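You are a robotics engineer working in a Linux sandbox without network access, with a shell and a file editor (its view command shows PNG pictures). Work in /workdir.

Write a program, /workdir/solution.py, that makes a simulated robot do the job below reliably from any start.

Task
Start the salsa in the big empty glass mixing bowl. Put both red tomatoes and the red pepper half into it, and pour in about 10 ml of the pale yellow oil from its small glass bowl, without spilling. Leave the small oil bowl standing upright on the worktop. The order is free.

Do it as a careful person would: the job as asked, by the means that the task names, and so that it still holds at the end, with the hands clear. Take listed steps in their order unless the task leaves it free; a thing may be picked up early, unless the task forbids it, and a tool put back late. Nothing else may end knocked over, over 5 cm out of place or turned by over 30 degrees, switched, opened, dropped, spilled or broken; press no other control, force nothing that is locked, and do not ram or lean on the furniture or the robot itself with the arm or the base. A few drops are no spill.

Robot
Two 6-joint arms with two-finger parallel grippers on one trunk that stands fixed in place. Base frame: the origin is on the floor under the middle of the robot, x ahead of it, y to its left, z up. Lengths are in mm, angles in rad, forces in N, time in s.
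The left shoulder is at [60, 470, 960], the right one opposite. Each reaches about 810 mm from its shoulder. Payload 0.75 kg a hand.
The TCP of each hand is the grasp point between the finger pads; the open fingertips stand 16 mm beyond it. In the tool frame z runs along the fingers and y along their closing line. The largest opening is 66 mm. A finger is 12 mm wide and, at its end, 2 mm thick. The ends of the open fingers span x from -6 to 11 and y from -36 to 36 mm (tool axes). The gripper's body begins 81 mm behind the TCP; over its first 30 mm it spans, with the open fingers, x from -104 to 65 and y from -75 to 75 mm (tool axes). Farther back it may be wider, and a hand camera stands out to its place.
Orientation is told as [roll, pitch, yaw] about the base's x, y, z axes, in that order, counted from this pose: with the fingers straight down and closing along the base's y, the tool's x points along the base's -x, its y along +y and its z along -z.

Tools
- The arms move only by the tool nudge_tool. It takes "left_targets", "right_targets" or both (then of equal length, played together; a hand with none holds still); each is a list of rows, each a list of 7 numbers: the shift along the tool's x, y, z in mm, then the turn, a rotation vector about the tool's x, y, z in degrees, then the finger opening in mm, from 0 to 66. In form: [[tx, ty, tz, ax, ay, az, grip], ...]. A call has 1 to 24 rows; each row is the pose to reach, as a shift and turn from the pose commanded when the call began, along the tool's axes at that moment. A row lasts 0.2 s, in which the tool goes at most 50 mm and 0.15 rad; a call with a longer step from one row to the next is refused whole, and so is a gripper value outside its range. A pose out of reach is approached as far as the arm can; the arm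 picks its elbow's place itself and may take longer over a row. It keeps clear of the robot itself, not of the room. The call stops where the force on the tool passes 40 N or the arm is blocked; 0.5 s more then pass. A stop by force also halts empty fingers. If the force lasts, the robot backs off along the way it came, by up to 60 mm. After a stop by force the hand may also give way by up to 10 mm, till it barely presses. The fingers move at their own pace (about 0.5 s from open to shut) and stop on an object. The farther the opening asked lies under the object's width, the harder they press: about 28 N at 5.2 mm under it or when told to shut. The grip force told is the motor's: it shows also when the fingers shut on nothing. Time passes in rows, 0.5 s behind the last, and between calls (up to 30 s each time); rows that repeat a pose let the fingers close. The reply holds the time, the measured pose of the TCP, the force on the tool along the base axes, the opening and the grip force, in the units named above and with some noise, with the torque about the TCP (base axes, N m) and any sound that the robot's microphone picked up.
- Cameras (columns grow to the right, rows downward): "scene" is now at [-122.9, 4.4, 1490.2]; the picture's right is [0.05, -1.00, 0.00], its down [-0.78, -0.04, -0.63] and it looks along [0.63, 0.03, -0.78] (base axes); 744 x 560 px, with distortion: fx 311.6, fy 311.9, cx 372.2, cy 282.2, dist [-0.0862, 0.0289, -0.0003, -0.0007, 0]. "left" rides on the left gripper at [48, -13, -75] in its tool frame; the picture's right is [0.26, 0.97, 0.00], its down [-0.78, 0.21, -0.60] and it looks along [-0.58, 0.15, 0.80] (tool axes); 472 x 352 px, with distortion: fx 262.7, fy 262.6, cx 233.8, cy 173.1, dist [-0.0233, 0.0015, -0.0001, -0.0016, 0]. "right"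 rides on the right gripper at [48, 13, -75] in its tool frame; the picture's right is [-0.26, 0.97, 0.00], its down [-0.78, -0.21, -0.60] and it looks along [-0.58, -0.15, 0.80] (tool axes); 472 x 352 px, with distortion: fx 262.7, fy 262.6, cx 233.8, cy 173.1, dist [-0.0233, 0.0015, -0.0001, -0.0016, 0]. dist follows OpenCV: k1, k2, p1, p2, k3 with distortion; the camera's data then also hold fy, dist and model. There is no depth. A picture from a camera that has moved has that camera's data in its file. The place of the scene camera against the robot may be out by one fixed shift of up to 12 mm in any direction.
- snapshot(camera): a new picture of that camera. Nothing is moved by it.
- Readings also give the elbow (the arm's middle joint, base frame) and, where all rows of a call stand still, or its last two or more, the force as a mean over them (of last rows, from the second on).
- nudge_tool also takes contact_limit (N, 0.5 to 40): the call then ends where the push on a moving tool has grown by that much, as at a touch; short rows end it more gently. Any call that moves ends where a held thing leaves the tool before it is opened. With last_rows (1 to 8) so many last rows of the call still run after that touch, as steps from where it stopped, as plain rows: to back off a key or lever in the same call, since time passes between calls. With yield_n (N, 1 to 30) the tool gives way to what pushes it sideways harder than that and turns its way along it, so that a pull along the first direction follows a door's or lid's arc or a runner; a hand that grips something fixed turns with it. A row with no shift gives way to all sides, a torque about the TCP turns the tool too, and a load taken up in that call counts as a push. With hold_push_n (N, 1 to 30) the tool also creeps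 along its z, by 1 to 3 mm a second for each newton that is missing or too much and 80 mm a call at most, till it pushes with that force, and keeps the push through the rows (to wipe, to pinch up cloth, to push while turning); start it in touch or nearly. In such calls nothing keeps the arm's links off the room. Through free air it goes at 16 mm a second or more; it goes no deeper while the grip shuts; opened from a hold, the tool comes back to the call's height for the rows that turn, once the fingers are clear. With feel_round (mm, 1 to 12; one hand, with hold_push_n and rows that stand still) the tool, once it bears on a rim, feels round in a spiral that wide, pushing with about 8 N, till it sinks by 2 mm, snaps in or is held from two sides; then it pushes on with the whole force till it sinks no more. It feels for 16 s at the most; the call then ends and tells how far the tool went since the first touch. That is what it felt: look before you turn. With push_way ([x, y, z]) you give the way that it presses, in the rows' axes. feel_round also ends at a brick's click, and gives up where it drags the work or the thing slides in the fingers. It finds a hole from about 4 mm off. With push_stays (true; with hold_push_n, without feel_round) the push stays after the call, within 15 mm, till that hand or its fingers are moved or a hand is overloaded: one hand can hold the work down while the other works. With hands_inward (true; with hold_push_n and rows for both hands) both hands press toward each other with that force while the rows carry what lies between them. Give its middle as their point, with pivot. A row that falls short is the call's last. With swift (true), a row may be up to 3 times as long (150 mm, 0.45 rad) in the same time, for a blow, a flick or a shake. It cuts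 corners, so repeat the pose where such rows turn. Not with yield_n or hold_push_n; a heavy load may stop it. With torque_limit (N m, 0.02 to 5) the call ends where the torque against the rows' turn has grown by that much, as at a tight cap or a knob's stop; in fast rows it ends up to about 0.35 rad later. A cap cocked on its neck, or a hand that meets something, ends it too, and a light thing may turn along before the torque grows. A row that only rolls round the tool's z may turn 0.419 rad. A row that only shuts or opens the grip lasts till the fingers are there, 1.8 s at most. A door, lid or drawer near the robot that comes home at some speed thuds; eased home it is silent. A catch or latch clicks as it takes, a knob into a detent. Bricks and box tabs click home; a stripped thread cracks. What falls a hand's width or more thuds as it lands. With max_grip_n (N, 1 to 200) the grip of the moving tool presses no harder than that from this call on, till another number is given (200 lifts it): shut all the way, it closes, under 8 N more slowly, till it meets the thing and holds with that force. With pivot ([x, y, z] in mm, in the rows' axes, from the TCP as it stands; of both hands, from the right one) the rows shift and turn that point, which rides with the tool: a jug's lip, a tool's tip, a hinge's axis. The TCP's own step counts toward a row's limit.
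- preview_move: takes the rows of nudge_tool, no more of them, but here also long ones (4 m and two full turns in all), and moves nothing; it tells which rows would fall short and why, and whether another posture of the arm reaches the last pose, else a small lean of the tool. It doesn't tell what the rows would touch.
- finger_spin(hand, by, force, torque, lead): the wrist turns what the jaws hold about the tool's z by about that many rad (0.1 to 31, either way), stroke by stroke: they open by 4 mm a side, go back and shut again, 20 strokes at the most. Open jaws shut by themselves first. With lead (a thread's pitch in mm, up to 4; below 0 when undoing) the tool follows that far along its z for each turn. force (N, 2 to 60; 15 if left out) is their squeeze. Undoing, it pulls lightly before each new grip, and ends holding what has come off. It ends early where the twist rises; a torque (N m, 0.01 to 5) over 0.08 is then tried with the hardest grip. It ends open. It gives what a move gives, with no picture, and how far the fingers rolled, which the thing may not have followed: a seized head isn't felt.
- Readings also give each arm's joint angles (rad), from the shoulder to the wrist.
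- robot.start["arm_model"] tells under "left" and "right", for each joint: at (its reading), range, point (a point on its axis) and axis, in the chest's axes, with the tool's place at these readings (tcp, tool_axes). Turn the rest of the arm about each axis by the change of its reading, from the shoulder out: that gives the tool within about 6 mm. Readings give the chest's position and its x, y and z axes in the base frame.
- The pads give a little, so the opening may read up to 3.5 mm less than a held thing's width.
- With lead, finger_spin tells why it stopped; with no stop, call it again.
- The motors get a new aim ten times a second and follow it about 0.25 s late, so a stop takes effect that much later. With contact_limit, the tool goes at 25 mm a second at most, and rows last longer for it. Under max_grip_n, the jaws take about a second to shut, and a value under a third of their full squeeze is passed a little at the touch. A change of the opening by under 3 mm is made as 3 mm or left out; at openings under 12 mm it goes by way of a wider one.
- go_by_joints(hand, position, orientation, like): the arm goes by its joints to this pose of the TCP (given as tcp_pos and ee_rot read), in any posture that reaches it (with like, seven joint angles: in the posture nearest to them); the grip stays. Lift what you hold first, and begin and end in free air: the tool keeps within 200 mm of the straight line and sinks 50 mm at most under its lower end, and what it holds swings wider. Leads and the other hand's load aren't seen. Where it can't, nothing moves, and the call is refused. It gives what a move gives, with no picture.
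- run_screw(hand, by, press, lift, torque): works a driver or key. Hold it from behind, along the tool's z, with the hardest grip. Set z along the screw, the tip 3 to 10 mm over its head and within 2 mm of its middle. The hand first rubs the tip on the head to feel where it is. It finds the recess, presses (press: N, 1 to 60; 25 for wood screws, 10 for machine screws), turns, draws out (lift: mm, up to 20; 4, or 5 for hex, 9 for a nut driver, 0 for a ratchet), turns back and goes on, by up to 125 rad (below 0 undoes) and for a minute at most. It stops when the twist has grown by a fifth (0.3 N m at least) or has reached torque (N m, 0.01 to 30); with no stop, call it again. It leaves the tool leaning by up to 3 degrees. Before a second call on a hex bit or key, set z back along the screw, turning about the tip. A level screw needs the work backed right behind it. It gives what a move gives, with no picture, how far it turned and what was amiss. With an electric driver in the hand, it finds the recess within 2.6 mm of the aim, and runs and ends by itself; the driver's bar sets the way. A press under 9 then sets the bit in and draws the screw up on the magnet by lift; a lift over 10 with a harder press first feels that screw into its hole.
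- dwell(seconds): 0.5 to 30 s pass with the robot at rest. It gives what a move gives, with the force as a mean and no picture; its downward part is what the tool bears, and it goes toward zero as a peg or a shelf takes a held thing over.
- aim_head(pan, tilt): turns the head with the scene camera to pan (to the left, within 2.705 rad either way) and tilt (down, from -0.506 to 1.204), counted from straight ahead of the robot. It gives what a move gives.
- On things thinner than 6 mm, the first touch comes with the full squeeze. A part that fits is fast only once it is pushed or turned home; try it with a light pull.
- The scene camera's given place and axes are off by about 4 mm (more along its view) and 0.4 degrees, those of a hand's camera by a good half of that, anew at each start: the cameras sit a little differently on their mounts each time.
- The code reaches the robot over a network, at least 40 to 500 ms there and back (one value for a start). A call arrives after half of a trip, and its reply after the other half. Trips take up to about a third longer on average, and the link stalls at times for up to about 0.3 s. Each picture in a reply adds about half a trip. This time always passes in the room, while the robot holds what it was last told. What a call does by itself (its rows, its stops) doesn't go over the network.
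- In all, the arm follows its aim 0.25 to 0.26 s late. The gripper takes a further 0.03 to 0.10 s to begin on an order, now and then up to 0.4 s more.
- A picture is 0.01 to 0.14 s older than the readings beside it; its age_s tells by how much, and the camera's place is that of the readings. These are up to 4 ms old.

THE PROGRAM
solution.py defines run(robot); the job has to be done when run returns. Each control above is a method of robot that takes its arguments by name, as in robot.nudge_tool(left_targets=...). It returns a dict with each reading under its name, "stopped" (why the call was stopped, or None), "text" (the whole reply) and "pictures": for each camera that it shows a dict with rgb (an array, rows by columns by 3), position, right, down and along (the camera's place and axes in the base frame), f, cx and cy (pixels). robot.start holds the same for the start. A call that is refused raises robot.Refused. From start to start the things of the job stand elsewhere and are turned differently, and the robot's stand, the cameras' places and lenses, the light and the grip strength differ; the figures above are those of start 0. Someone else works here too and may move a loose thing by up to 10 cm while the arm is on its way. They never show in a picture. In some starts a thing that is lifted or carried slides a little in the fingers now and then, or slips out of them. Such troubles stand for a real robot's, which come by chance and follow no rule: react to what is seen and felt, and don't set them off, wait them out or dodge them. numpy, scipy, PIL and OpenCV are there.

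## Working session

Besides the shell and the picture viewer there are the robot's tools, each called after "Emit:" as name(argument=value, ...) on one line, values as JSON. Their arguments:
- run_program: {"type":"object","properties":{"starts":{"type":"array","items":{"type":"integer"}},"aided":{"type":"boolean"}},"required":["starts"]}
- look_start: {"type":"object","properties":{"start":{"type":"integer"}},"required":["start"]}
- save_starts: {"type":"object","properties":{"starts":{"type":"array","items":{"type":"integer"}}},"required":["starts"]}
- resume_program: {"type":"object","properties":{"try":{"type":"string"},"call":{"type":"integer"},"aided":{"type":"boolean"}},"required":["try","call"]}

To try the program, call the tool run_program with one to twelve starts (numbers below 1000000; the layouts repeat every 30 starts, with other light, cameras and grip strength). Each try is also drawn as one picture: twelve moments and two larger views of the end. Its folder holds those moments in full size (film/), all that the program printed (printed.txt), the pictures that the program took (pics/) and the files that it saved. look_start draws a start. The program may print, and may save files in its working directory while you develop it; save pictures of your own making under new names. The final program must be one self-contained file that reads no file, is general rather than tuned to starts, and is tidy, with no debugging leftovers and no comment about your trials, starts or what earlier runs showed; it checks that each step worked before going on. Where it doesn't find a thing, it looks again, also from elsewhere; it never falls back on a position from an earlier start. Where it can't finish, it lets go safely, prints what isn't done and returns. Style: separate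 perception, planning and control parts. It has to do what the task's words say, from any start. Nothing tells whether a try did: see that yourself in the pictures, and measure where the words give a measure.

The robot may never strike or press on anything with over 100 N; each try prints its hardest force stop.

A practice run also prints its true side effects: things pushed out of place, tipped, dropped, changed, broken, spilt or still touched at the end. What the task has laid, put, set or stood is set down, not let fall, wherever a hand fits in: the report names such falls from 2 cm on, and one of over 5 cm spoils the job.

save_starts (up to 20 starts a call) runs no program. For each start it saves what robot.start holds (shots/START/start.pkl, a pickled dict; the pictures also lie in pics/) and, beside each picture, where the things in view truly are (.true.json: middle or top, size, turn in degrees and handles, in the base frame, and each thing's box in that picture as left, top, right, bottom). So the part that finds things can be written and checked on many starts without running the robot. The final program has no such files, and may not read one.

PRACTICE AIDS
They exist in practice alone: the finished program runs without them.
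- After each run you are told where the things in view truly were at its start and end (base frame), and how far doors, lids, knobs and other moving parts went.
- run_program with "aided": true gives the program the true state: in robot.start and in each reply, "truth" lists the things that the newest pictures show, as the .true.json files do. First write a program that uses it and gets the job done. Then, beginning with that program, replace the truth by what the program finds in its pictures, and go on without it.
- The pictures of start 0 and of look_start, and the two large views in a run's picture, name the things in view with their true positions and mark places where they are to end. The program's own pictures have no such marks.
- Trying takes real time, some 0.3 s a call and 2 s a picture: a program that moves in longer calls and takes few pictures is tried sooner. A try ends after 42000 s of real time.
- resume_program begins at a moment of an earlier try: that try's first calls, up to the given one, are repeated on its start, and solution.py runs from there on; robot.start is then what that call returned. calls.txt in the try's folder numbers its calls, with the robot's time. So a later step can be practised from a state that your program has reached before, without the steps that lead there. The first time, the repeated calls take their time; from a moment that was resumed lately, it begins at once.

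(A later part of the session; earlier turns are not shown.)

```bash
cd /workdir; cat src/a_base.py src/b_view.py
```

```text
from functools import lru_cache

import cv2
import numpy as np
from scipy.optimize import least_squares
from scipy.spatial.transform import Rotation

# All lengths are in mm, angles in rad, volumes in ml.
TOP = 900.0                      # height of the worktop
UP = np.array([0.0, 0.0, 1.0])
FINGERS_DOWN = np.diag([-1.0, 1.0, -1.0])
OPEN = 66.0


class Trouble(Exception):
    """A step that cannot be carried on."""


# ---------------------------------------------------------------- geometry

def turn(vector):
    return cv2.Rodrigues(np.asarray(vector, float))[0]


def turn_of(matrix):
    return Rotation.from_matrix(matrix).as_rotvec()


def norm(v):
    return np.linalg.norm(v, axis=-1)


def unit(v):
    return v / norm(v)[..., None]


def heading(angle):
    angle = np.asarray(angle, float)
    return np.stack([np.cos(angle), np.sin(angle), np.zeros_like(angle)], -1)


def bearing(v):
    return float(np.arctan2(v[1], v[0]))


def at_height(point, z):
    return np.array([point[0], point[1], z], float)


def tool_axes(azimuth, lean, spin=0.0):
    """Fingers leaning from straight down toward the azimuth, spun about themselves."""
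    return turn(UP * azimuth) @ turn([0, -lean, 0]) @ FINGERS_DOWN @ turn(UP * spin)


class Pose:
    """A place p and axes R (as columns)."""

    def __init__(self, p, R):
        self.p, self.R = np.array(p, float), np.array(R, float)

    def __matmul__(self, other):
        return Pose(self.outer(other.p), self.R @ other.R)

    def inverse(self):
        return Pose(-self.R.T @ self.p, self.R.T)

    def outer(self, points):
        return np.asarray(points, float) @ self.R.T + self.p

    def inner(self, points):
        return (np.asarray(points, float) - self.p) @ self.R

    def shifted(self, shift):
        return Pose(self.p + shift, self.R)

    def turned(self, vector, about):
        R = turn(vector)
        return Pose(about + R @ (self.p - about), R @ self.R)

    def gap(self, other):
        return norm(other.p - self.p), norm(turn_of(other.R @ self.R.T))

    def toward(self, other, share):
        return Pose(self.p + share * (other.p - self.p), turn(share * turn_of(other.R @ self.R.T)) @ self.R)


class Chain:
    """The kinematics of one arm, from the robot's own arm model."""

    def __init__(self, model, chest):
        self.used = [i for i, axis in enumerate(model["axis"]) if any(axis)]
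        self.axes = unit(np.array(model["axis"], float)[self.used]) @ chest.R.T
        self.points = chest.outer(np.array(model["point"], float)[self.used])
        self.zero = np.array(model["at"], float)[self.used]
        self.limits = np.array(model["range"], float)[self.used]
        tool_turn = Rotation.from_matrix(np.array(model["tool_axes"], float).T).as_matrix()
        self.tool = chest @ Pose(model["tcp"], tool_turn)
        self.shoulder = self.points[1]
        self.reach = norm(self.points[2] - self.points[1]) + norm(self.points[4] - self.points[2])
        self.wrist = self.tool.inner(self.points[4])

    def forward(self, q):
        """The tool's pose, and each joint's axis and point."""
        R, t, axes, points = np.eye(3), np.zeros(3), [], []
        for axis, point, angle in zip(self.axes, self.points, q - self.zero):
            axes.append(R @ axis)
            points.append(R @ point + t)
            step = turn(axis * angle)
            t, R = t + R @ (point - step @ point), R @ step
        return Pose(t, R) @ self.tool, np.array(axes), np.array(points)

    def allows(self, q, margin=0.03):
        return bool(np.all(q > self.limits[:, 0] + margin) and np.all(q < self.limits[:, 1] - margin))

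    def inverse(self, pose, q):
        """The joint angles near q for this pose, or None."""
        q = np.array(q, float)
        for _ in range(40):
            now, axes, points = self.forward(q)
            miss = np.r_[pose.p - now.p, 200 * turn_of(pose.R @ now.R.T)]
            if norm(miss) < 0.05:
                return q
            J = np.vstack([np.cross(axes, now.p - points).T, 200 * axes.T])
            step = np.linalg.solve(J.T @ J + 4 * np.eye(6), J.T @ miss)
            q = q + step * min(1.0, 0.4 / np.abs(step).max())
        return None

    def posture(self, pose):
        """The joint angles for this pose with the elbow up and the wrist bent down, or None."""
        q = np.array([bearing(pose.outer(self.wrist) - self.shoulder) * np.sign(self.axes[0, 2]), 0.3, 1.3, 0, 1.3, 0])
        now, axes, _ = self.forward(q)
        q[5] = np.arctan2(axes[5] @ np.cross(now.R[:, 0], pose.R[:, 0]), now.R[:, 0] @ pose.R[:, 0])
        q = self.inverse(pose, q)
        return None if q is None else (q + np.pi) % (2 * np.pi) - np.pi


# ---------------------------------------------------------------- perception: pictures

def blur(image, sigma):
    return cv2.GaussianBlur(image, (0, 0), sigma)


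def masked_blur(image, mask, sigma):
    mask = mask.astype(np.float32)
    return blur(image * mask, sigma) / (blur(mask, sigma) + 1e-4)


def plane_grid(low, high, step, z):
    x, y = np.meshgrid(np.arange(low[0], high[0], step), np.arange(low[1], high[1], step), indexing="ij")
    return np.stack([x, y, np.full(x.shape, float(z))], -1)


def peak_offset(before, at, after):
    bend = before - 2 * at + after
    return 0.5 * (before - after) / bend if bend < 0 else 0.0


class View:
    """One picture with its camera's pose."""

    def __init__(self, picture):
        self.rgb = picture["rgb"].astype(np.float32)
        # Greenness against the axis from lamp light to daylight: oil is above the worktop's value, red far below.
        self.tint = np.log(self.rgb + 8) @ np.float32([-0.6, 1.0, -0.4])
        self.grey = np.log(self.rgb.mean(2) + 8)
        axes = np.column_stack([picture["right"], picture["down"], picture["along"]])
        self.pose = Pose(picture["position"], Rotation.from_matrix(axes).as_matrix())
        self.f = float(picture["f"])
        self.K = np.array([[self.f, 0, picture["cx"]], [0, picture.get("fy", self.f), picture["cy"]], [0, 0, 1]])
        self.dist = np.array(picture.get("dist", np.zeros(5)), float)
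        smooth = blur(self.rgb.max(2), 2)
        lit = smooth > 0.42 * np.percentile(smooth, 85)
        self.free = cv2.erode(lit.astype(np.uint8), np.ones((5, 5), np.uint8)).astype(np.float32)

    def project(self, points):
        c = self.pose.inner(points)
        x, y = (np.clip(c[..., i] / np.maximum(c[..., 2], 1e-6), -2, 2) for i in (0, 1))
        k1, k2, p1, p2, k3 = self.dist
        r2 = x * x + y * y
        gain = 1 + r2 * (k1 + r2 * (k2 + r2 * k3))
        u = x * gain + 2 * p1 * x * y + p2 * (r2 + 2 * x * x)
        v = y * gain + 2 * p2 * x * y + p1 * (r2 + 2 * y * y)
        return np.stack([self.K[0, 0] * u + self.K[0, 2], self.K[1, 1] * v + self.K[1, 2]], -1)

    def rays(self, pixels):
        pixels = np.asarray(pixels, float)
        flat = cv2.undistortPointsIter(pixels.reshape(-1, 1, 2), self.K, self.dist, None, None, (3, 30, 1e-9))
        flat = flat.reshape(pixels.shape)
        return unit(np.concatenate([flat, np.ones_like(flat[..., :1])], -1) @ self.pose.R.T)

    def on_plane(self, pixels, z):
        rays = self.rays(pixels)
        return self.pose.p + rays * (z - self.pose.p[2]) / np.minimum(rays[..., 2:], -1e-6)

    def sample(self, image, points, method=cv2.INTER_LINEAR):
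        """The image's values at a two-dimensional array of points; 0 outside the picture."""
        pixels = self.project(points).astype(np.float32)
        return cv2.remap(image, pixels[..., 0], pixels[..., 1], method, borderMode=cv2.BORDER_CONSTANT)

    def shows(self, points):
        """Which points lie in the picture and not behind the robot's dark parts."""
        return self.sample(self.free, points) > 0.99


class Worktop:
    """A map of the worktop's speckle, in which a hand's camera finds its true pose."""

    STEP, HALF = 1.5, 16

    def __init__(self, view):
        self.points = plane_grid((120, -850), (1150, 850), self.STEP, TOP)
        self.known = view.shows(self.points)
        self.grain = self.grain_of(view.sample(view.grey, self.points, cv2.INTER_CUBIC), self.known, 0.5)

    @staticmethod
    def grain_of(grey, mask, fine):
        band = masked_blur(grey, mask, fine) - masked_blur(grey, mask, 3)
        band /= np.sqrt(masked_blur(band * band, mask, 9) + 1e-5)
        return (np.clip(band, -2.5, 2.5) * mask).astype(np.float32)

    def matches(self, view, search, avoid):
        """Pairs of points: where the view's pose puts a patch of speckle, and where the map has it."""
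        height = view.pose.p[2] - TOP
        far = 2.4 * height + 60
        middle = (view.pose.p[:2] - self.points[0, 0, :2]) / self.STEP
        i0, j0 = np.maximum(middle - far / self.STEP, 0).astype(int)
        i1, j1 = np.maximum(middle + far / self.STEP, 0).astype(int)
        points, grain = self.points[i0:i1, j0:j1], self.grain[i0:i1, j0:j1]
        half, edge = self.HALF, self.HALF + search
        if min(grain.shape) <= 2 * edge:
            return np.zeros((0, 3)), np.zeros((0, 3))
        rays = points - view.pose.p
        mask = view.shows(points) & (norm(rays) < far) & self.known[i0:i1, j0:j1]
        for centre, radius in avoid:
            mask &= norm(np.cross(unit(rays), centre - view.pose.p)) > radius
        grey = blur(view.grey, max(0.5, 0.5 * self.STEP * view.f / height))
        seen = self.grain_of(view.sample(grey, points), mask, 1.0)
        filled = cv2.boxFilter(mask.astype(np.float32), -1, (2 * half + 1,) * 2)
        stride = int(np.clip(np.sqrt(mask.sum() / 300), 6, 30))
        here, there = [], []
        for i in range(edge, seen.shape[0] - edge, stride):
            for j in range(edge, seen.shape[1] - edge, stride):
                if filled[i, j] < 0.7:
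                    continue
                fit = cv2.matchTemplate(grain[i - edge:i + edge + 1, j - edge:j + edge + 1],
                                        seen[i - half:i + half + 1, j - half:j + half + 1], cv2.TM_CCORR_NORMED)
                a, b = np.unravel_index(fit.argmax(), fit.shape)
                if 0 < min(a, b) and max(a, b) < 2 * search and fit[a, b] > (0.3 if search > 10 else 0.45):
                    shift = [a + peak_offset(*fit[a - 1:a + 2, b]) - search,
                             b + peak_offset(*fit[a, b - 1:b + 2]) - search, 0]
                    here.append(points[i, j])
                    there.append(points[i, j] + self.STEP * np.array(shift))
        return np.reshape(here, (-1, 3)), np.reshape(there, (-1, 3))

    def locate(self, view, rough, avoid=()):
        """Corrects the view's pose. Returns the correction's covariance, or None with the pose unchanged."""
        given = view.pose
        for search, tolerance in ([(36, 3.5)] if rough else []) + [(7, 1.5), (3, 1.0)]:
            here, there = self.matches(view, search, avoid)
            good = cv2.findHomography(here[:, :2], there[:, :2], cv2.RANSAC, tolerance)[1] if len(here) > 15 else None
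            if good is None or good.sum() < 15:
                view.pose = given
                return None
            good = good.ravel() > 0
            rays, there = view.pose.inner(here[good]), there[good]

            def misses(x):
                p, world = given.p + x[:3], rays @ (turn(x[3:]) @ given.R).T
                hits = p + world * (TOP - p[2]) / world[:, 2:]
                return np.r_[(hits - there)[:, :2].ravel() / 0.5, x[:3] / 20, x[3:] / 0.1]

            fit = least_squares(misses, np.zeros(6), loss="soft_l1", x_scale=[1, 1, 1, 0.005, 0.005, 0.005])
            view.pose = Pose(given.p + fit.x[:3], turn(fit.x[3:]) @ given.R)
        return 12 * np.linalg.inv(fit.jac.T @ fit.jac)


def fingertips(view, camera_on_tool, mirror):
    """Pairs of an open fingertip's place on the tool and the pixel at which the picture shows it."""
    outlines = np.array([[(14.9, -42, -10.5), (8.2, -33.2, 16), (-0.7, -33.2, 16), (-12.6, -37, -6)],
                         [(14.5, 42, -8.9), (8.7, 33.4, 16), (-1.1, 33, 16), (-11.8, 37, -24.1)]]) * [1, mirror, 1]
    half, search = 28, 16
    dark = np.clip((np.log(0.5 * np.percentile(view.rgb.mean(2), 85) + 8) - view.grey) / 0.5 + 0.5, 0, 1)
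    pairs = []
    for outline in outlines:
        tip = outline[1:3].mean(0)
        pixels = view.project(view.pose.outer(camera_on_tool.inner(np.vstack([outline, tip]))))
        u, v = np.round(pixels[4]).astype(int)
        shape = np.zeros((8 * (2 * half + 1),) * 2, np.float32)
        cv2.fillPoly(shape, [np.round((pixels[:4] - (u, v) + half + 0.5) * 8 - 0.5).astype(np.int32)], 1.0)
        shape = cv2.resize(shape, None, fx=1 / 8, fy=1 / 8, interpolation=cv2.INTER_AREA)
        window = cv2.getRectSubPix(dark.astype(np.float32), (2 * (half + search) + 1,) * 2, (float(u), float(v)))
        fit = cv2.matchTemplate(window, shape, cv2.TM_CCOEFF_NORMED)
        a, b = np.unravel_index(fit.argmax(), fit.shape)
        if fit[a, b] > 0.85 and 0 < min(a, b) and max(a, b) < 2 * search:
            shift = [b + peak_offset(*fit[a, b - 1:b + 2]) - search, a + peak_offset(*fit[a - 1:a + 2, b]) - search]
            pairs.append((tip, pixels[4] + shift))
    return pairs


class Calibration:
    """A Kalman filter for the gap between an arm's readings and its pose on the worktop's map.

    Its state: six joint offsets, the map's shift, turn and scale, and the shift and turn of the camera on its mount.
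    """

    SPREAD = np.r_[0.02, 0.01, 0.01, 0.05, 0.05, 0.03, [10.0] * 3, [0.007] * 3, 0.015, 1.6, 1.6, 3.0, [0.004] * 3]
    DRIFT = np.r_[[0.001] * 6, [0.8] * 3, [0.0] * 10]
    NOISE = np.r_[[0.4] * 3, [0.0015] * 3]
    MIDDLE = np.array([450.0, 0.0, TOP])

    def __init__(self, chain, mount):
        self.chain, self.mount = chain, mount
        self.x, self.cov, self.count = np.zeros(19), np.diag(self.SPREAD ** 2), 0

    def on_map(self, pose):
        R = turn(self.x[9:12])
        return Pose(self.MIDDLE + self.x[6:9] + self.scale() * R @ (pose.p - self.MIDDLE), R @ pose.R)

    def tool(self, q):
        return self.on_map(self.chain.forward(q + self.x[:6])[0])

    def shoulder(self):
        return self.on_map(Pose(self.chain.shoulder, np.eye(3))).p

    def scale(self):
        return 1 + self.x[12]

    def reach(self):
        return self.chain.reach * self.scale()

    def joints(self, pose, q=None):
        """The readings (near q, if given) at which the tool truly has this pose, or None."""
        R = turn(self.x[9:12]).T
        plain = Pose(self.MIDDLE + R @ (pose.p - self.MIDDLE - self.x[6:9]) / self.scale(), R @ pose.R)
        q = self.chain.posture(plain) if q is None else self.chain.inverse(plain, q + self.x[:6])
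        return None if q is None else q - self.x[:6]

    def camera_on_tool(self):
        return self.mount @ Pose(self.x[13:16], turn(self.x[16:19]))

    def camera(self, q):
        return self.tool(q) @ self.camera_on_tool()

    def learn(self, q, seen, seen_cov):
        expected = self.camera(q)
        _, axes, points = self.chain.forward(q + self.x[:6])
        lever, none = expected.p - self.MIDDLE, np.zeros((3, 3))
        H = np.block([[np.cross(axes, expected.p - points).T, np.eye(3), np.cross(np.eye(3), lever).T,
                       lever[:, None], expected.R, none],
                      [axes.T, none, np.eye(3), np.zeros((3, 1)), none, expected.R]])
        miss = np.r_[seen.p - expected.p, turn_of(seen.R @ expected.R.T)]
        self.cov = self.cov + np.diag(self.DRIFT ** 2)
        self.update(H, miss, seen_cov + np.diag(self.NOISE ** 2))
        self.count += 1

    def learn_fingertip(self, view, tip, pixel):
        def shown(x):
            return view.project(view.pose.outer((self.mount @ Pose(x[:3], turn(x[3:]))).inner(tip)))

        H = np.zeros((2, 19))
        H[:, 13:] = np.column_stack([(shown(self.x[13:] + step) - shown(self.x[13:])) / 1e-4 for step in 1e-4 * np.eye(6)])
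        self.update(H, pixel - shown(self.x[13:]), np.eye(2) * 1.2 ** 2)

    def update(self, H, miss, noise):
        gain = self.cov @ H.T @ np.linalg.inv(H @ self.cov @ H.T + noise)
        self.x, self.cov = self.x + gain @ miss, (np.eye(19) - gain @ H) @ self.cov
```

```bash
cd /workdir; cat src/c_find.py; ls runs; cat ld.py show.py
```

```text
# ---------------------------------------------------------------- perception: the things of the job

ZONE = np.array([[200.0, -540.0], [830.0, 480.0]])     # the part of the worktop that the hands can reach
MOVED = 130.0                                          # how far a thing may have been moved between two looks
TOMATO_RADIUS = 23.5
PEPPER_HEIGHT = 29.0
BIG_RIM, BIG_HEIGHT = 102.0, 98.0
SMALL_RIM, SMALL_HEIGHT = 39.5, 38.0


def in_zone(point):
    return bool(np.all(point[:2] > ZONE[0]) and np.all(point[:2] < ZONE[1]))


def in_sight(view, centre):
    return view.shows(centre + 42 * heading(np.arange(16)[None] * np.pi / 8)).mean() > 0.8


def disc_kernel(inner, outer, step):
    n = int(outer / step) + 1
    x, y = np.mgrid[-n:n + 1, -n:n + 1] * step
    return x, y, ((np.hypot(x, y) >= inner) & (np.hypot(x, y) <= outer)).astype(np.float32)


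def convolve(image, kernel):
    return cv2.filter2D(image.astype(np.float32), -1, kernel, borderType=cv2.BORDER_CONSTANT)


def fit_circle(points, centre, radius, scale):
    fit = least_squares(lambda x: norm(points[:, :2] - x[:2]) - x[2], [centre[0], centre[1], radius],
                        loss="cauchy", f_scale=scale)
    return at_height(fit.x, centre[2]), fit.x[2], np.abs(fit.fun)


def find_mixing_bowl(views, last=None):
    """The middle of the big bowl's foot, from the edges that run round its rim; or None. Where it was last is favoured."""
    step = 2.0
    points = plane_grid(ZONE[0] - BIG_RIM, ZONE[1] + BIG_RIM, step, TOP + BIG_HEIGHT)
    x, y, _ = disc_kernel(0, BIG_RIM + 8, step)
    ring = np.exp(-0.5 * ((np.hypot(x, y) - BIG_RIM) / 2.5) ** 2)
    ring /= ring.sum()
    twice = 2 * np.arctan2(y, x)
    score, cover = 0.0, 0.0
    for view in views:
        seen = cv2.erode(view.shows(points).astype(np.uint8), np.ones((3, 3), np.uint8)) > 0
        if not seen.any():
            continue
        grey = blur(view.grey, max(0.3, 0.4 * step * view.f / (view.pose.p[2] - TOP)))
        gx, gy = np.gradient(blur(view.sample(grey, points, cv2.INTER_CUBIC), 0.5))
        energy = blur(gx * gx + gy * gy, 1)
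        weight = seen / (energy + 2 * np.median(energy[seen]) + 1e-9)
        score += convolve(blur(gx * gx - gy * gy, 1) * weight, ring * np.cos(twice))
        score += convolve(blur(2 * gx * gy, 1) * weight, ring * np.sin(twice))
        cover += convolve(seen, ring)
    if not np.any(cover):
        return None
    score /= np.maximum(cover, 0.8 * cover.max())
    if last is not None:
        distance = norm((points - last)[..., :2])
        score += 0.08 * (distance < 7) - 0.1 * (distance > MOVED)
    best = np.unravel_index(score.argmax(), score.shape)
    rival = score[norm(points - points[best]) > 30].max()
    return at_height(points[best], TOP) if score[best] > max(0.25, 1.2 * rival) else None


def spot_oil(view, not_at, last=None):
    """Roughly where a pale yellow disc lies on bare worktop, near where it was last and outside the given circles; or None."""
    step = 2.0
    points = plane_grid(ZONE[0] - 60, ZONE[1] + 60, step, TOP + 15)
    seen = view.shows(points)
    if not seen.any():
        return None
    tint = view.sample(blur(view.tint, 1), points)
    tint -= masked_blur(tint, seen & (np.abs(tint - np.median(tint[seen])) < 0.05), 30)
    oily = np.clip(tint / 0.06, 0, 1) * seen

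    def share(mask, inner, outer):
        kernel = disc_kernel(inner, outer, step)[2]
        return convolve(mask, kernel) / np.maximum(convolve(seen, kernel), 0.6 * kernel.sum())

    score = share(oily * (tint < 0.3), 0, 27) - 2 * share(oily, 38, 60)
    for centre, radius in not_at:
        score[norm((points - centre)[..., :2]) < radius] = 0
    if last is not None:
        score[norm(points - last) > MOVED] = 0
    best = np.unravel_index(score.argmax(), score.shape)
    return points[best] if score[best] > 0.45 and in_zone(points[best]) else None


def oil_level(radius):
    """The oil's height over the small bowl's foot when its surface has this radius."""
    return 16.1 + (radius - 32.45) / 0.68


def oil_volume(radius):
    return 28.0 + np.pi * (radius ** 3 - 32.45 ** 3) / (3 * 0.68) / 1000


def oil_edge(view, centre, radius, reach):
    """Points near the circle where the oil's tint ends."""
    angles, step = np.linspace(0, 2 * np.pi, 120, endpoint=False), 0.2
    offsets = np.arange(-reach - 2, reach + 2, step)
    points = centre + heading(angles)[:, None] * (radius + offsets)[:, None]
    tint = np.pad(view.sample(view.tint, points), ((6, 6), (0, 0)), mode="wrap")
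    fall = -np.gradient(cv2.GaussianBlur(tint, (0, 0), sigmaX=3, sigmaY=1)[6:-6], axis=1) / step
    edge = []
    for angle, row, seen in zip(angles, fall, view.shows(points)):
        k = 10 + row[10:-10].argmax()
        if seen[max(k - 8, 0):k + 9].all() and row[k] > max(0.012, row[k - 1], row[k + 1]):
            edge.append(centre + heading(angle) * (radius + offsets[k] + step * peak_offset(*row[k - 1:k + 2])))
    return np.reshape(edge, (-1, 3))


def measure_oil(view, rough, scale):
    """The standing small bowl's foot, the radius of the oil in it, and the share of its edge that was seen; or None."""
    centre, radius = rough, 31.0
    for reach in (9, 4, 2, 1.5):
        centre = view.on_plane(view.project(centre), TOP + scale * oil_level(radius / scale))
        edge = oil_edge(view, centre, radius, reach)
        if len(edge) < 30:
            return None
        centre, radius, misses = fit_circle(edge, centre, radius, reach / 6)
        if not 22 < radius < 38:
            return None
    share = np.sum(misses < 0.5) / 120
    return (at_height(centre, TOP), radius, share) if share > 0.3 else None


class Vegetable:
    """A red thing: its kind, its middle, and its outline from above."""

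    def __init__(self, kind, centre, outline):
        self.kind, self.centre, self.outline = kind, centre, outline


def redness(view):
    ratio = blur(np.log((view.rgb[..., 0] + 8) / (view.rgb[..., 1] + 8)), 0.6)
    return ratio - np.median(ratio[view.free > 0])


def red_patches(view, points):
    """Which of a grid's points look red."""
    red = view.sample(redness(view), points) > 0.55
    return cv2.morphologyEx(red.astype(np.uint8), cv2.MORPH_OPEN, np.ones((3, 3), np.uint8)) > 0


def round_things(outline, tolerance):
    """The middles of tomato-sized circles that follow most of their length along a flat outline."""
    found = []
    for start in outline[::max(1, len(outline) // 10)]:
        guess = at_height(start + TOMATO_RADIUS * unit(outline.mean(0) - start), 0)
        near = outline[norm(outline - guess[:2]) < 1.35 * TOMATO_RADIUS]
        centre, radius, _ = fit_circle(near, guess, TOMATO_RADIUS, tolerance)
        rim = outline[np.abs(norm(outline - centre[:2]) - radius) < tolerance] - centre[:2]
        sectors = len(set(np.floor(np.arctan2(rim[:, 1], rim[:, 0]) / (np.pi / 12))))
        if sectors >= 17 and abs(radius - TOMATO_RADIUS) < 3.5 and all(norm(centre - other) > 20 for other in found):
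            found.append(centre)
    return found


def find_vegetables(view):
    """The tomatoes and the pepper half in a picture."""
    ratio, found = redness(view), []
    mask = cv2.morphologyEx((ratio > 0.55).astype(np.uint8), cv2.MORPH_OPEN, np.ones((3, 3), np.uint8))
    mask = cv2.morphologyEx(mask, cv2.MORPH_CLOSE, np.ones((3, 3), np.uint8))
    for contour in cv2.findContours(mask, cv2.RETR_EXTERNAL, cv2.CHAIN_APPROX_NONE)[0]:
        pixels = contour[:, 0].astype(float)
        centre = view.on_plane(pixels.mean(0), TOP + 22)
        if len(pixels) < 16 or not in_zone(centre):
            continue
        pixels += 0.5 * unit(pixels - pixels.mean(0) + 1e-6)
        # The outline as seen square on, in mm at the thing's distance.
        sight, rays = unit(centre - view.pose.p), view.rays(pixels)
        across = unit(np.cross(sight, view.pose.R[:, 1]))
        frame = Pose(centre, np.column_stack([across, np.cross(sight, across), sight]))
        flat = frame.inner(view.pose.p + rays * (norm(centre - view.pose.p) / (rays @ sight))[:, None])[:, :2]
        size = np.sqrt(cv2.contourArea(flat.astype(np.float32)) / np.pi)
        around = view.on_plane(view.project(frame.outer(np.c_[1.3 * flat, np.zeros(len(flat))])), TOP)[None]
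        seen = view.shows(around)
        if not 18 < size < 45 or not seen.any() or np.percentile(view.sample(ratio, around)[seen], 30) > 0.2:
            continue
        balls = round_things(flat, 0.7 + 0.25 * norm(centre - view.pose.p) / view.f)
        if len(balls) == 2 or (balls and size < 1.13 * TOMATO_RADIUS):
            for ball in balls:
                middle = view.on_plane(view.project(frame.outer(ball)), TOP + 22)
                found.append(Vegetable("tomato", middle, middle + TOMATO_RADIUS * heading(np.arange(24) * np.pi / 12)))
        elif size > 24:
            outline = view.on_plane(pixels, TOP + PEPPER_HEIGHT)
            # From aside the near flank shows below the cut face; take it off the outline.
            away = unit(at_height(sight, 0))
            facing = np.clip(-2 * unit(outline - outline.mean(0)) @ away, 0, 1)
            outline += facing[:, None] * away * 24 * (-1 / sight[2] - 1)
            moments = cv2.moments(outline[:, :2].astype(np.float32))
            middle = np.array([moments["m10"] / moments["m00"], moments["m01"] / moments["m00"], TOP + PEPPER_HEIGHT])
            found.append(Vegetable("pepper half", middle, outline))
    return found


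def vegetable_shift(view, points):
    """How far, on the level, a red thing lies from these points on its skin; None if it is not near them."""
    centre, reach, half = points.mean(0), 16, 56
    grid = plane_grid(centre - half - reach, centre + half + reach + 0.5, 1.0, centre[2])
    red = red_patches(view, grid)
    evidence = red.astype(np.float32) - (view.shows(grid) & ~red)
    outline = (view.on_plane(view.project(points), centre[2]) - centre + half)[:, 1::-1]
    expected = cv2.fillConvexPoly(np.zeros((2 * half + 1,) * 2, np.float32), cv2.convexHull(np.round(outline).astype(np.int32)), 1)
    pattern = 2 * expected - cv2.dilate(expected, cv2.getStructuringElement(cv2.MORPH_ELLIPSE, (13, 13)))
    fit = blur(cv2.matchTemplate(evidence, pattern, cv2.TM_CCORR), 1.5)
    best = np.array(np.unravel_index(fit.argmax(), fit.shape))
    seen = cv2.matchTemplate(np.abs(evidence), np.abs(pattern), cv2.TM_CCORR)[tuple(best)]
    if fit.max() < 0.55 * seen or seen < 0.35 * expected.sum() or np.abs(best - reach).max() == reach:
        return None
    return at_height(best - reach, 0)


def bowl_contents(view, bowl):
    """The red area in the mixing bowl, and the middles of balls that cover it, counted from the bowl's foot."""
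    points = plane_grid(bowl - 90, bowl + 90, 2.0, TOP + 28)
    red = red_patches(view, points) & (norm((points - bowl)[..., :2]) < 80)
    depth, balls = 2 * cv2.distanceTransform(red.astype(np.uint8), cv2.DIST_L2, 5), []
    while depth.max() > 12:
        balls.append(points[np.unravel_index(blur(depth, 1).argmax(), depth.shape)] - bowl)
        depth[norm(points - bowl - balls[-1]) < 26] = 0
    return 4.0 * red.sum(), balls


class Survey:
    """Where the things of the job are, by the newest pictures that show them."""

    def __init__(self, robot):
        self.robot = robot
        robot.aim_head(pan=0.0, tilt=0.75)
        self.scene = self.from_head()
        self.worktop = Worktop(self.scene)
        self.bowl, self.oil, self.vegetables, self.not_oil = None, None, [], []

    def from_head(self):
        return View(self.robot.snapshot(camera="scene")["pictures"]["scene"])

    def update(self, *hand_views, holding=None):
        """Takes in a new picture from the head, and those given. Tells whether they show the mixing bowl."""
        self.scene = self.from_head()
        views = [*hand_views, self.scene]
        bowl = find_mixing_bowl(views if self.bowl is None else views[-1:], self.bowl)
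        if bowl is not None:
            self.bowl = bowl
        if self.bowl is not None and holding != "oil bowl":
            self.update_oil(views)
        if self.bowl is not None and holding in (None, "oil bowl"):
            self.update_vegetables(views)
        return bowl is not None

    def update_oil(self, views):
        not_at = [(self.bowl, BIG_RIM)] + [(spot, 40) for spot in self.not_oil]
        spots = (spot_oil(view, not_at, self.oil) for view in views if self.oil is None or in_sight(view, self.oil))
        self.oil = next((spot for spot in spots if spot is not None), self.oil)

    def update_vegetables(self, views):
        hidden = [thing for thing in self.vegetables if not any(in_sight(view, thing.centre) for view in views)]
        self.vegetables = []
        for thing in sum(map(find_vegetables, views), []) + hidden:
            outside = norm((thing.centre - self.bowl)[:2]) > 78
            if outside and all(norm(thing.centre - other.centre) > 35 for other in self.vegetables):
                self.vegetables.append(thing)
003_start4
004_start1
004_start4
005_start12
006_start0
007_start0
008_start0
009_start8
010_start0
011_start0
012_start0
013_start0
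014_start0
015_start8
016_start0
016_start3
016_start8
017_start8
018_start8
019_start8
020_start8
021_start8
022_start8
023_start8
024_start22
024_start3
024_start8
026_start0
026_start22
import pickle,sys,os,glob
for f in sorted(glob.glob('/workdir/src/[a-d]_*.py')): exec(open(f).read())
np.set_printoptions(suppress=True,linewidth=200,precision=2)
def load(run):
    start,log=pickle.load(open(run+'/log.pkl','rb'))
    return start,log
def view_of(e):
    v=View(e['pic']); 
    if e['pose']: v.pose=Pose(*e['pose'])
    return v
def bgr(v): return np.uint8(v.rgb[:,:,::-1]).copy()
def tile(ims,cols,out='v/m.png'):
    H=max(i.shape[0] for i in ims); W=max(i.shape[1] for i in ims)
    ims=[i if i.ndim==3 else cv2.cvtColor(i,cv2.COLOR_GRAY2BGR) for i in ims]
    ims=[cv2.copyMakeBorder(i,0,H-i.shape[0],0,W-i.shape[1],0) for i in ims]
    while len(ims)%cols: ims.append(np.zeros_like(ims[0]))
    cv2.imwrite(out,np.vstack([np.hstack(ims[i:i+cols]) for i in range(0,len(ims),cols)]))
def label(im,s): cv2.putText(im,str(s),(4,16),0,.5,(0,255,0),1); return im
from ld import *
import re
# show.py run scale cols regex
start,log=load(sys.argv[1]); sc=float(sys.argv[2])
tile([label(cv2.resize(e['pic']['rgb'][:,:,::-1].copy(),None,fx=sc,fy=sc,interpolation=cv2.INTER_CUBIC if sc>1 else cv2.INTER_AREA),f"{e['n']} {e['tag']}") for e in log if re.search(sys.argv[4],f"{e['n']} {e['tag']}")],int(sys.argv[3]))
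```

```bash
cd /workdir; head -70 runs/026_start22/printed.txt | cut -c1-230; head -50 runs/026_start22/calls.txt | cut -c1-200
```

```text
[1 3s] go park r [ 300. -470. 1160.] lean 0.00 sp 141 calls 1 err [-1.4 -1.  -0.1] [ 0.8 -0.2 -0.2] w 65.9 F 15
[4] look r True upd [0.2 3.4 2.7] [-2.7  3.3 -4.8] scale 0.9949+-0.0116
[5] look l True upd [-7.9 -5.3 -2.5] [-2.3  0.2 -0.2] scale 0.9991+-0.0116
   survey True bowl [ 458. -128.] oil [ 554. -324.] [('pep', 375, -321), ('tom', 398, 125), ('tom', 515, 122)]
[7 11s] go look_at r [ 543. -330. 1038.] lean 0.15 sp 50 calls 1 err [-0.1  5.5  1.6] [ 0.7 -0.3  0.4] w 65.9 F 22
[8] look r True upd [-4.2  7.8 -3.5] [ 0.2  0.5 -0.2] scale 0.9996+-0.0038
   survey True bowl [ 458. -128.] oil [ 550. -322.] [('pep', 375, -321), ('tom', 398, 125), ('tom', 515, 122)]
   measure_oil [ 552.81 -325.2 ] 26.66 ml share 0.97
[10 13s] go look_at r [ 542. -331. 1038.] lean 0.15 sp 49 calls 1 err [-1.   2.7 -0.6] [ 0.5  0.6 -0.1] w 65.9 F 24
[11] look r True upd [-0.5  0.1  0.1] [-0.1 -0.   0.1] scale 1.0004+-0.0037
   survey True bowl [ 458. -128.] oil [ 550. -322.] [('pep', 375, -321), ('tom', 399, 125), ('tom', 515, 122)]
   measure_oil [ 553.03 -325.41] 26.43 ml share 0.97
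   pouring_tilt 43.39814653633493
[13 20s] go pinch_oil_bowl r [ 503. -310. 1037.] lean 0.30 sp 109 calls 1 err [ 1.6 -0.3 -6.1] [-0.7  0.5  0.3] w 22.1 F 21
[15 23s] go pinch_oil_bowl r [ 503. -310.  976.] lean 0.30 sp 138 calls 2 err [-0.2  1.1 -0. ] [ 0.1 -0.1  0. ] w 22.1 F 6
[16] look r True upd [ 0.5 -0.2  0.7] [0.1 0.1 0.1] scale 1.0003+-0.0034
   measure_oil [ 552.37 -323.85] 27.04 ml share 0.64
[20 29s] go pinch_oil_bowl r [ 515. -313.  938.] lean 0.30 sp 145 calls 4 err [-0.4  0.1 -0. ] [0.1 0.2 0. ] w 22.1 F 20
[21] look r True upd [1.5 0.7 0.6] [-0.1  0.1  0. ] scale 1.0001+-0.0034
   measure_oil [ 552.9  -323.65] 26.94 ml share 0.49
[22] TAKE oil bowl 3.5 24.7
[23 33s] go pinch_oil_bowl r [ 515. -313.  950.] lean 0.30 sp 142 calls 1 err [-1.7  0.4 -3.7] [-0.2  0.6  0. ] w 3.5 F 9
[24 36s] go pinch_oil_bowl r [ 515. -313. 1056.] lean 0.30 sp 94 calls 1 err [ 0.  -2.5  0.5] [-0.2 -0.4 -0.4] w 3.5 F 10
   pouring_tilt 43.36621860871302
[25 40s] go enter_bowl r [ 414.  -98. 1057.] lean 0.30 sp 24 calls 1 err [ 1.2 -0.   2.5] [-0.1 -0.4 -0.1] w 3.5 F 30
[26] look r True upd [-2.1 -2.5  0. ] [ 0.   0.  -0.1] scale 0.9975+-0.0028
   survey True bowl [ 460. -128.] oil [ 553. -325.] [('pep', 376, -321), ('tom', 398, 125), ('tom', 515, 122)]
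[29 46s] go enter_bowl r [ 439.  -66. 1025.] lean 0.34 sp 50 calls 2 err [-0.2  0.4 -1.7] [ 0.1 -0.1  0.2] w 3.5 F 28
   survey True bowl [ 460. -126.] oil [ 553. -325.] [('pep', 375, -321), ('tom', 398, 125), ('tom', 515, 122)]
   pouring_tilt 43.031617962257826
[32 54s] go tip_oil_bowl r [ 436.  -76. 1044.] lean 0.65 sp 118 calls 2 err [-0.3 -1.1  2.1] [-0.  -0.  -0.1] w 3.5 F 21
[33 56s] go tip_oil_bowl r [ 435.  -77. 1046.] lean 0.69 sp 126 calls 1 err [-0.5 -0.5  0.7] [-0.3 -0.1 -0.1] w 3.5 F 16
[35 69s] go tip_oil_bowl r [ 439.  -66. 1025.] lean 0.34 sp 50 calls 1 err [ 0.  -0.   0.1] [ 0.2 -0.1  0.6] w 3.5 F 24
[37 74s] go put_down r [ 413. -100. 1059.] lean 0.30 sp 21 calls 1 err [ 0.5 -0.2  1.1] [-0.2 -0.1 -0.2] w 3.2 F 9
[38 79s] go put_down r [ 514. -313. 1057.] lean 0.30 sp 91 calls 1 err [-0.9 -0.2 -0.2] [ 1.1 -0.1 -0.2] w 3.2 F 15
[39] look r True upd [ 1.2  1.5 -0.2] [ 0.   0.1 -0. ] scale 0.9968+-0.0027
[42 85s] go put_down r [ 514. -313.  951.] lean 0.30 sp 138 calls 3 err [ 0.4  0.2 -0.6] [-0.3 -0.   0.3] w 3.2 F 9
[44 88s] go put_down r [ 514. -313.  939.] lean 0.30 sp 143 calls 2 err [ 0.1 -0.5  0. ] [-0.1 -0.  -0. ] w 3.2 F 4
[45] LETGO 3.2 -> 22.4
[46 93s] go put_down r [ 502. -310. 1037.] lean 0.30 sp 110 calls 1 err [-1.3 -0.5 -0.9] [0.1 0.1 0.2] w 22.4 F 8
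[47 98s] go look_at r [ 542. -332. 1038.] lean 0.15 sp 48 calls 1 err [ 0.4 -0.5  1.4] [-0.2 -0.  -0.1] w 65.9 F 23
[48] look r True upd [ 0.1  0.3 -0.3] [ 0. -0. -0.] scale 0.9971+-0.0026
   survey True bowl [ 458. -128.] oil [ 553. -325.] [('pep', 375, -321), ('tom', 398, 125), ('tom', 515, 122)]
   measure_oil None
[50 101s] go look_at r [ 542. -332. 1038.] lean 0.15 sp 49 calls 1 err [ 0.1  0.1 -2.9] [ 0.   0.6 -0.1] w 65.9 F 23
[51] look r True upd [-0.5  0.1 -0.6] [ 0.  -0.  -0.1] scale 0.9971+-0.0026
   survey True bowl [ 458. -128.] oil [ 553. -325.] [('pep', 375, -321), ('tom', 398, 125), ('tom', 515, 122)]
   measure_oil None
[53 105s] go look_at r [ 535. -340. 1039.] lean 0.15 sp 56 calls 1 err [ 0.6 -1.4  0.3] [-0.2 -0.1 -0.1] w 65.9 F 25
[54] look r True upd [-0.6  0.6  0.8] [ 0.  -0.   0.1] scale 0.9970+-0.0026
   survey True bowl [ 458. -128.] oil [ 553. -325.] [('pep', 375, -321), ('tom', 398, 125), ('tom', 515, 122)]
   measure_oil None
[57 113s] go look_at r [ 546. -324. 1035.] lean 0.15 sp 45 calls 2 err [0.1 0.3 0.2] [ 0.  -0.   0.1] w 65.9 F 13
[58] look r True upd [-0.5  0.3  0.2] [ 0.1 -0.2 -0. ] scale 0.9970+-0.0026
   survey True bowl [ 458. -128.] oil [ 553. -325.] [('pep', 375, -321), ('tom', 398, 125), ('tom', 515, 122)]
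   measure_oil None
[61 123s] go look_at r [ 538. -325. 1039.] lean 0.15 sp 61 calls 2 err [ 0.4  0.5 -1. ] [ 0.  -0.2  0.1] w 65.9 F 24
[62] look r True upd [-0.2  0.  -0.8] [0.  0.1 0. ] scale 0.9968+-0.0026
   survey True bowl [ 460. -128.] oil [ 553. -325.] [('pep', 376, -321), ('tom', 399, 125), ('tom', 515, 122)]
   measure_oil None
[65 132s] go look_at r [ 542. -326. 1037.] lean 0.15 sp 49 calls 2 err [ 0.2 -0.8  0.3] [-0.  -0.1 -0. ] w 65.9 F 12
[66] look r True upd [-0.6  1.7  0.4] [ 0.1 -0.1 -0. ] scale 0.9967+-0.0026
   survey True bowl [ 458. -128.] oil [ 553. -325.] [('pep', 375, -321), ('tom', 399, 125), ('tom', 515, 122)]
   measure_oil None
Trying again: the oil could not be measured.
[68 139s] go park r [ 300. -470. 1160.] lean 0.00 sp 144 calls 1 err [-4.1 -2.6  3.3] [ 0.2 -1.1 -0.1] w 65.9 F 15
   survey True bowl [ 458. -128.] oil [ 734. -252.] [('pep', 375, -321), ('tom', 398, 125), ('tom', 515, 122)]
[70 145s] go look_at r [ 655. -264. 1047.] lean 0.66 sp 43 calls 1 err [-2.2  5.3 -4.1] [-0.2  0.7  0.4] w 65.9 F 23
[71] look r True upd [-0.2 -0.  -0.1] [ 0.   0.1 -0.1] scale 0.9966+-0.0025
   survey True bowl [ 458. -128.] oil [ 736. -254.] [('pep', 375, -321), ('tom', 398, 125), ('tom', 515, 122)]
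1 3.0 s nudge_tool
2 4.4 s aim_head
3 4.5 s snapshot
4 5.0 s snapshot
5 6.0 s snapshot
6 7.1 s snapshot
7 10.6 s nudge_tool
8 10.7 s snapshot
9 11.7 s snapshot
10 13.2 s nudge_tool
11 13.3 s snapshot
12 13.9 s snapshot
13 19.9 s nudge_tool
14 22.0 s nudge_tool
15 23.0 s nudge_tool
16 23.2 s snapshot
17 26.0 s nudge_tool
18 27.1 s nudge_tool
19 28.1 s nudge_tool
20 29.1 s nudge_tool
21 29.3 s snapshot
22 31.1 s nudge_tool
23 32.8 s nudge_tool
24 35.6 s nudge_tool
25 40.2 s nudge_tool
26 40.3 s snapshot
27 41.0 s snapshot
28 44.6 s nudge_tool
29 45.7 s nudge_tool
30 45.8 s snapshot
31 51.7 s nudge_tool
32 53.5 s nudge_tool
33 56.2 s nudge_tool
34 64.8 s dwell
35 69.1 s nudge_tool
36 71.7 s dwell
37 74.5 s nudge_tool
38 79.0 s nudge_tool
39 79.2 s snapshot
40 82.9 s nudge_tool
41 84.0 s nudge_tool
42 85.0 s nudge_tool
43 87.1 s nudge_tool
44 88.5 s nudge_tool
45 90.0 s nudge_tool
46 92.8 s nudge_tool
47 98.3 s nudge_tool
48 98.4 s snapshot
49 99.1 s snapshot
50 100.9 s nudge_tool
```

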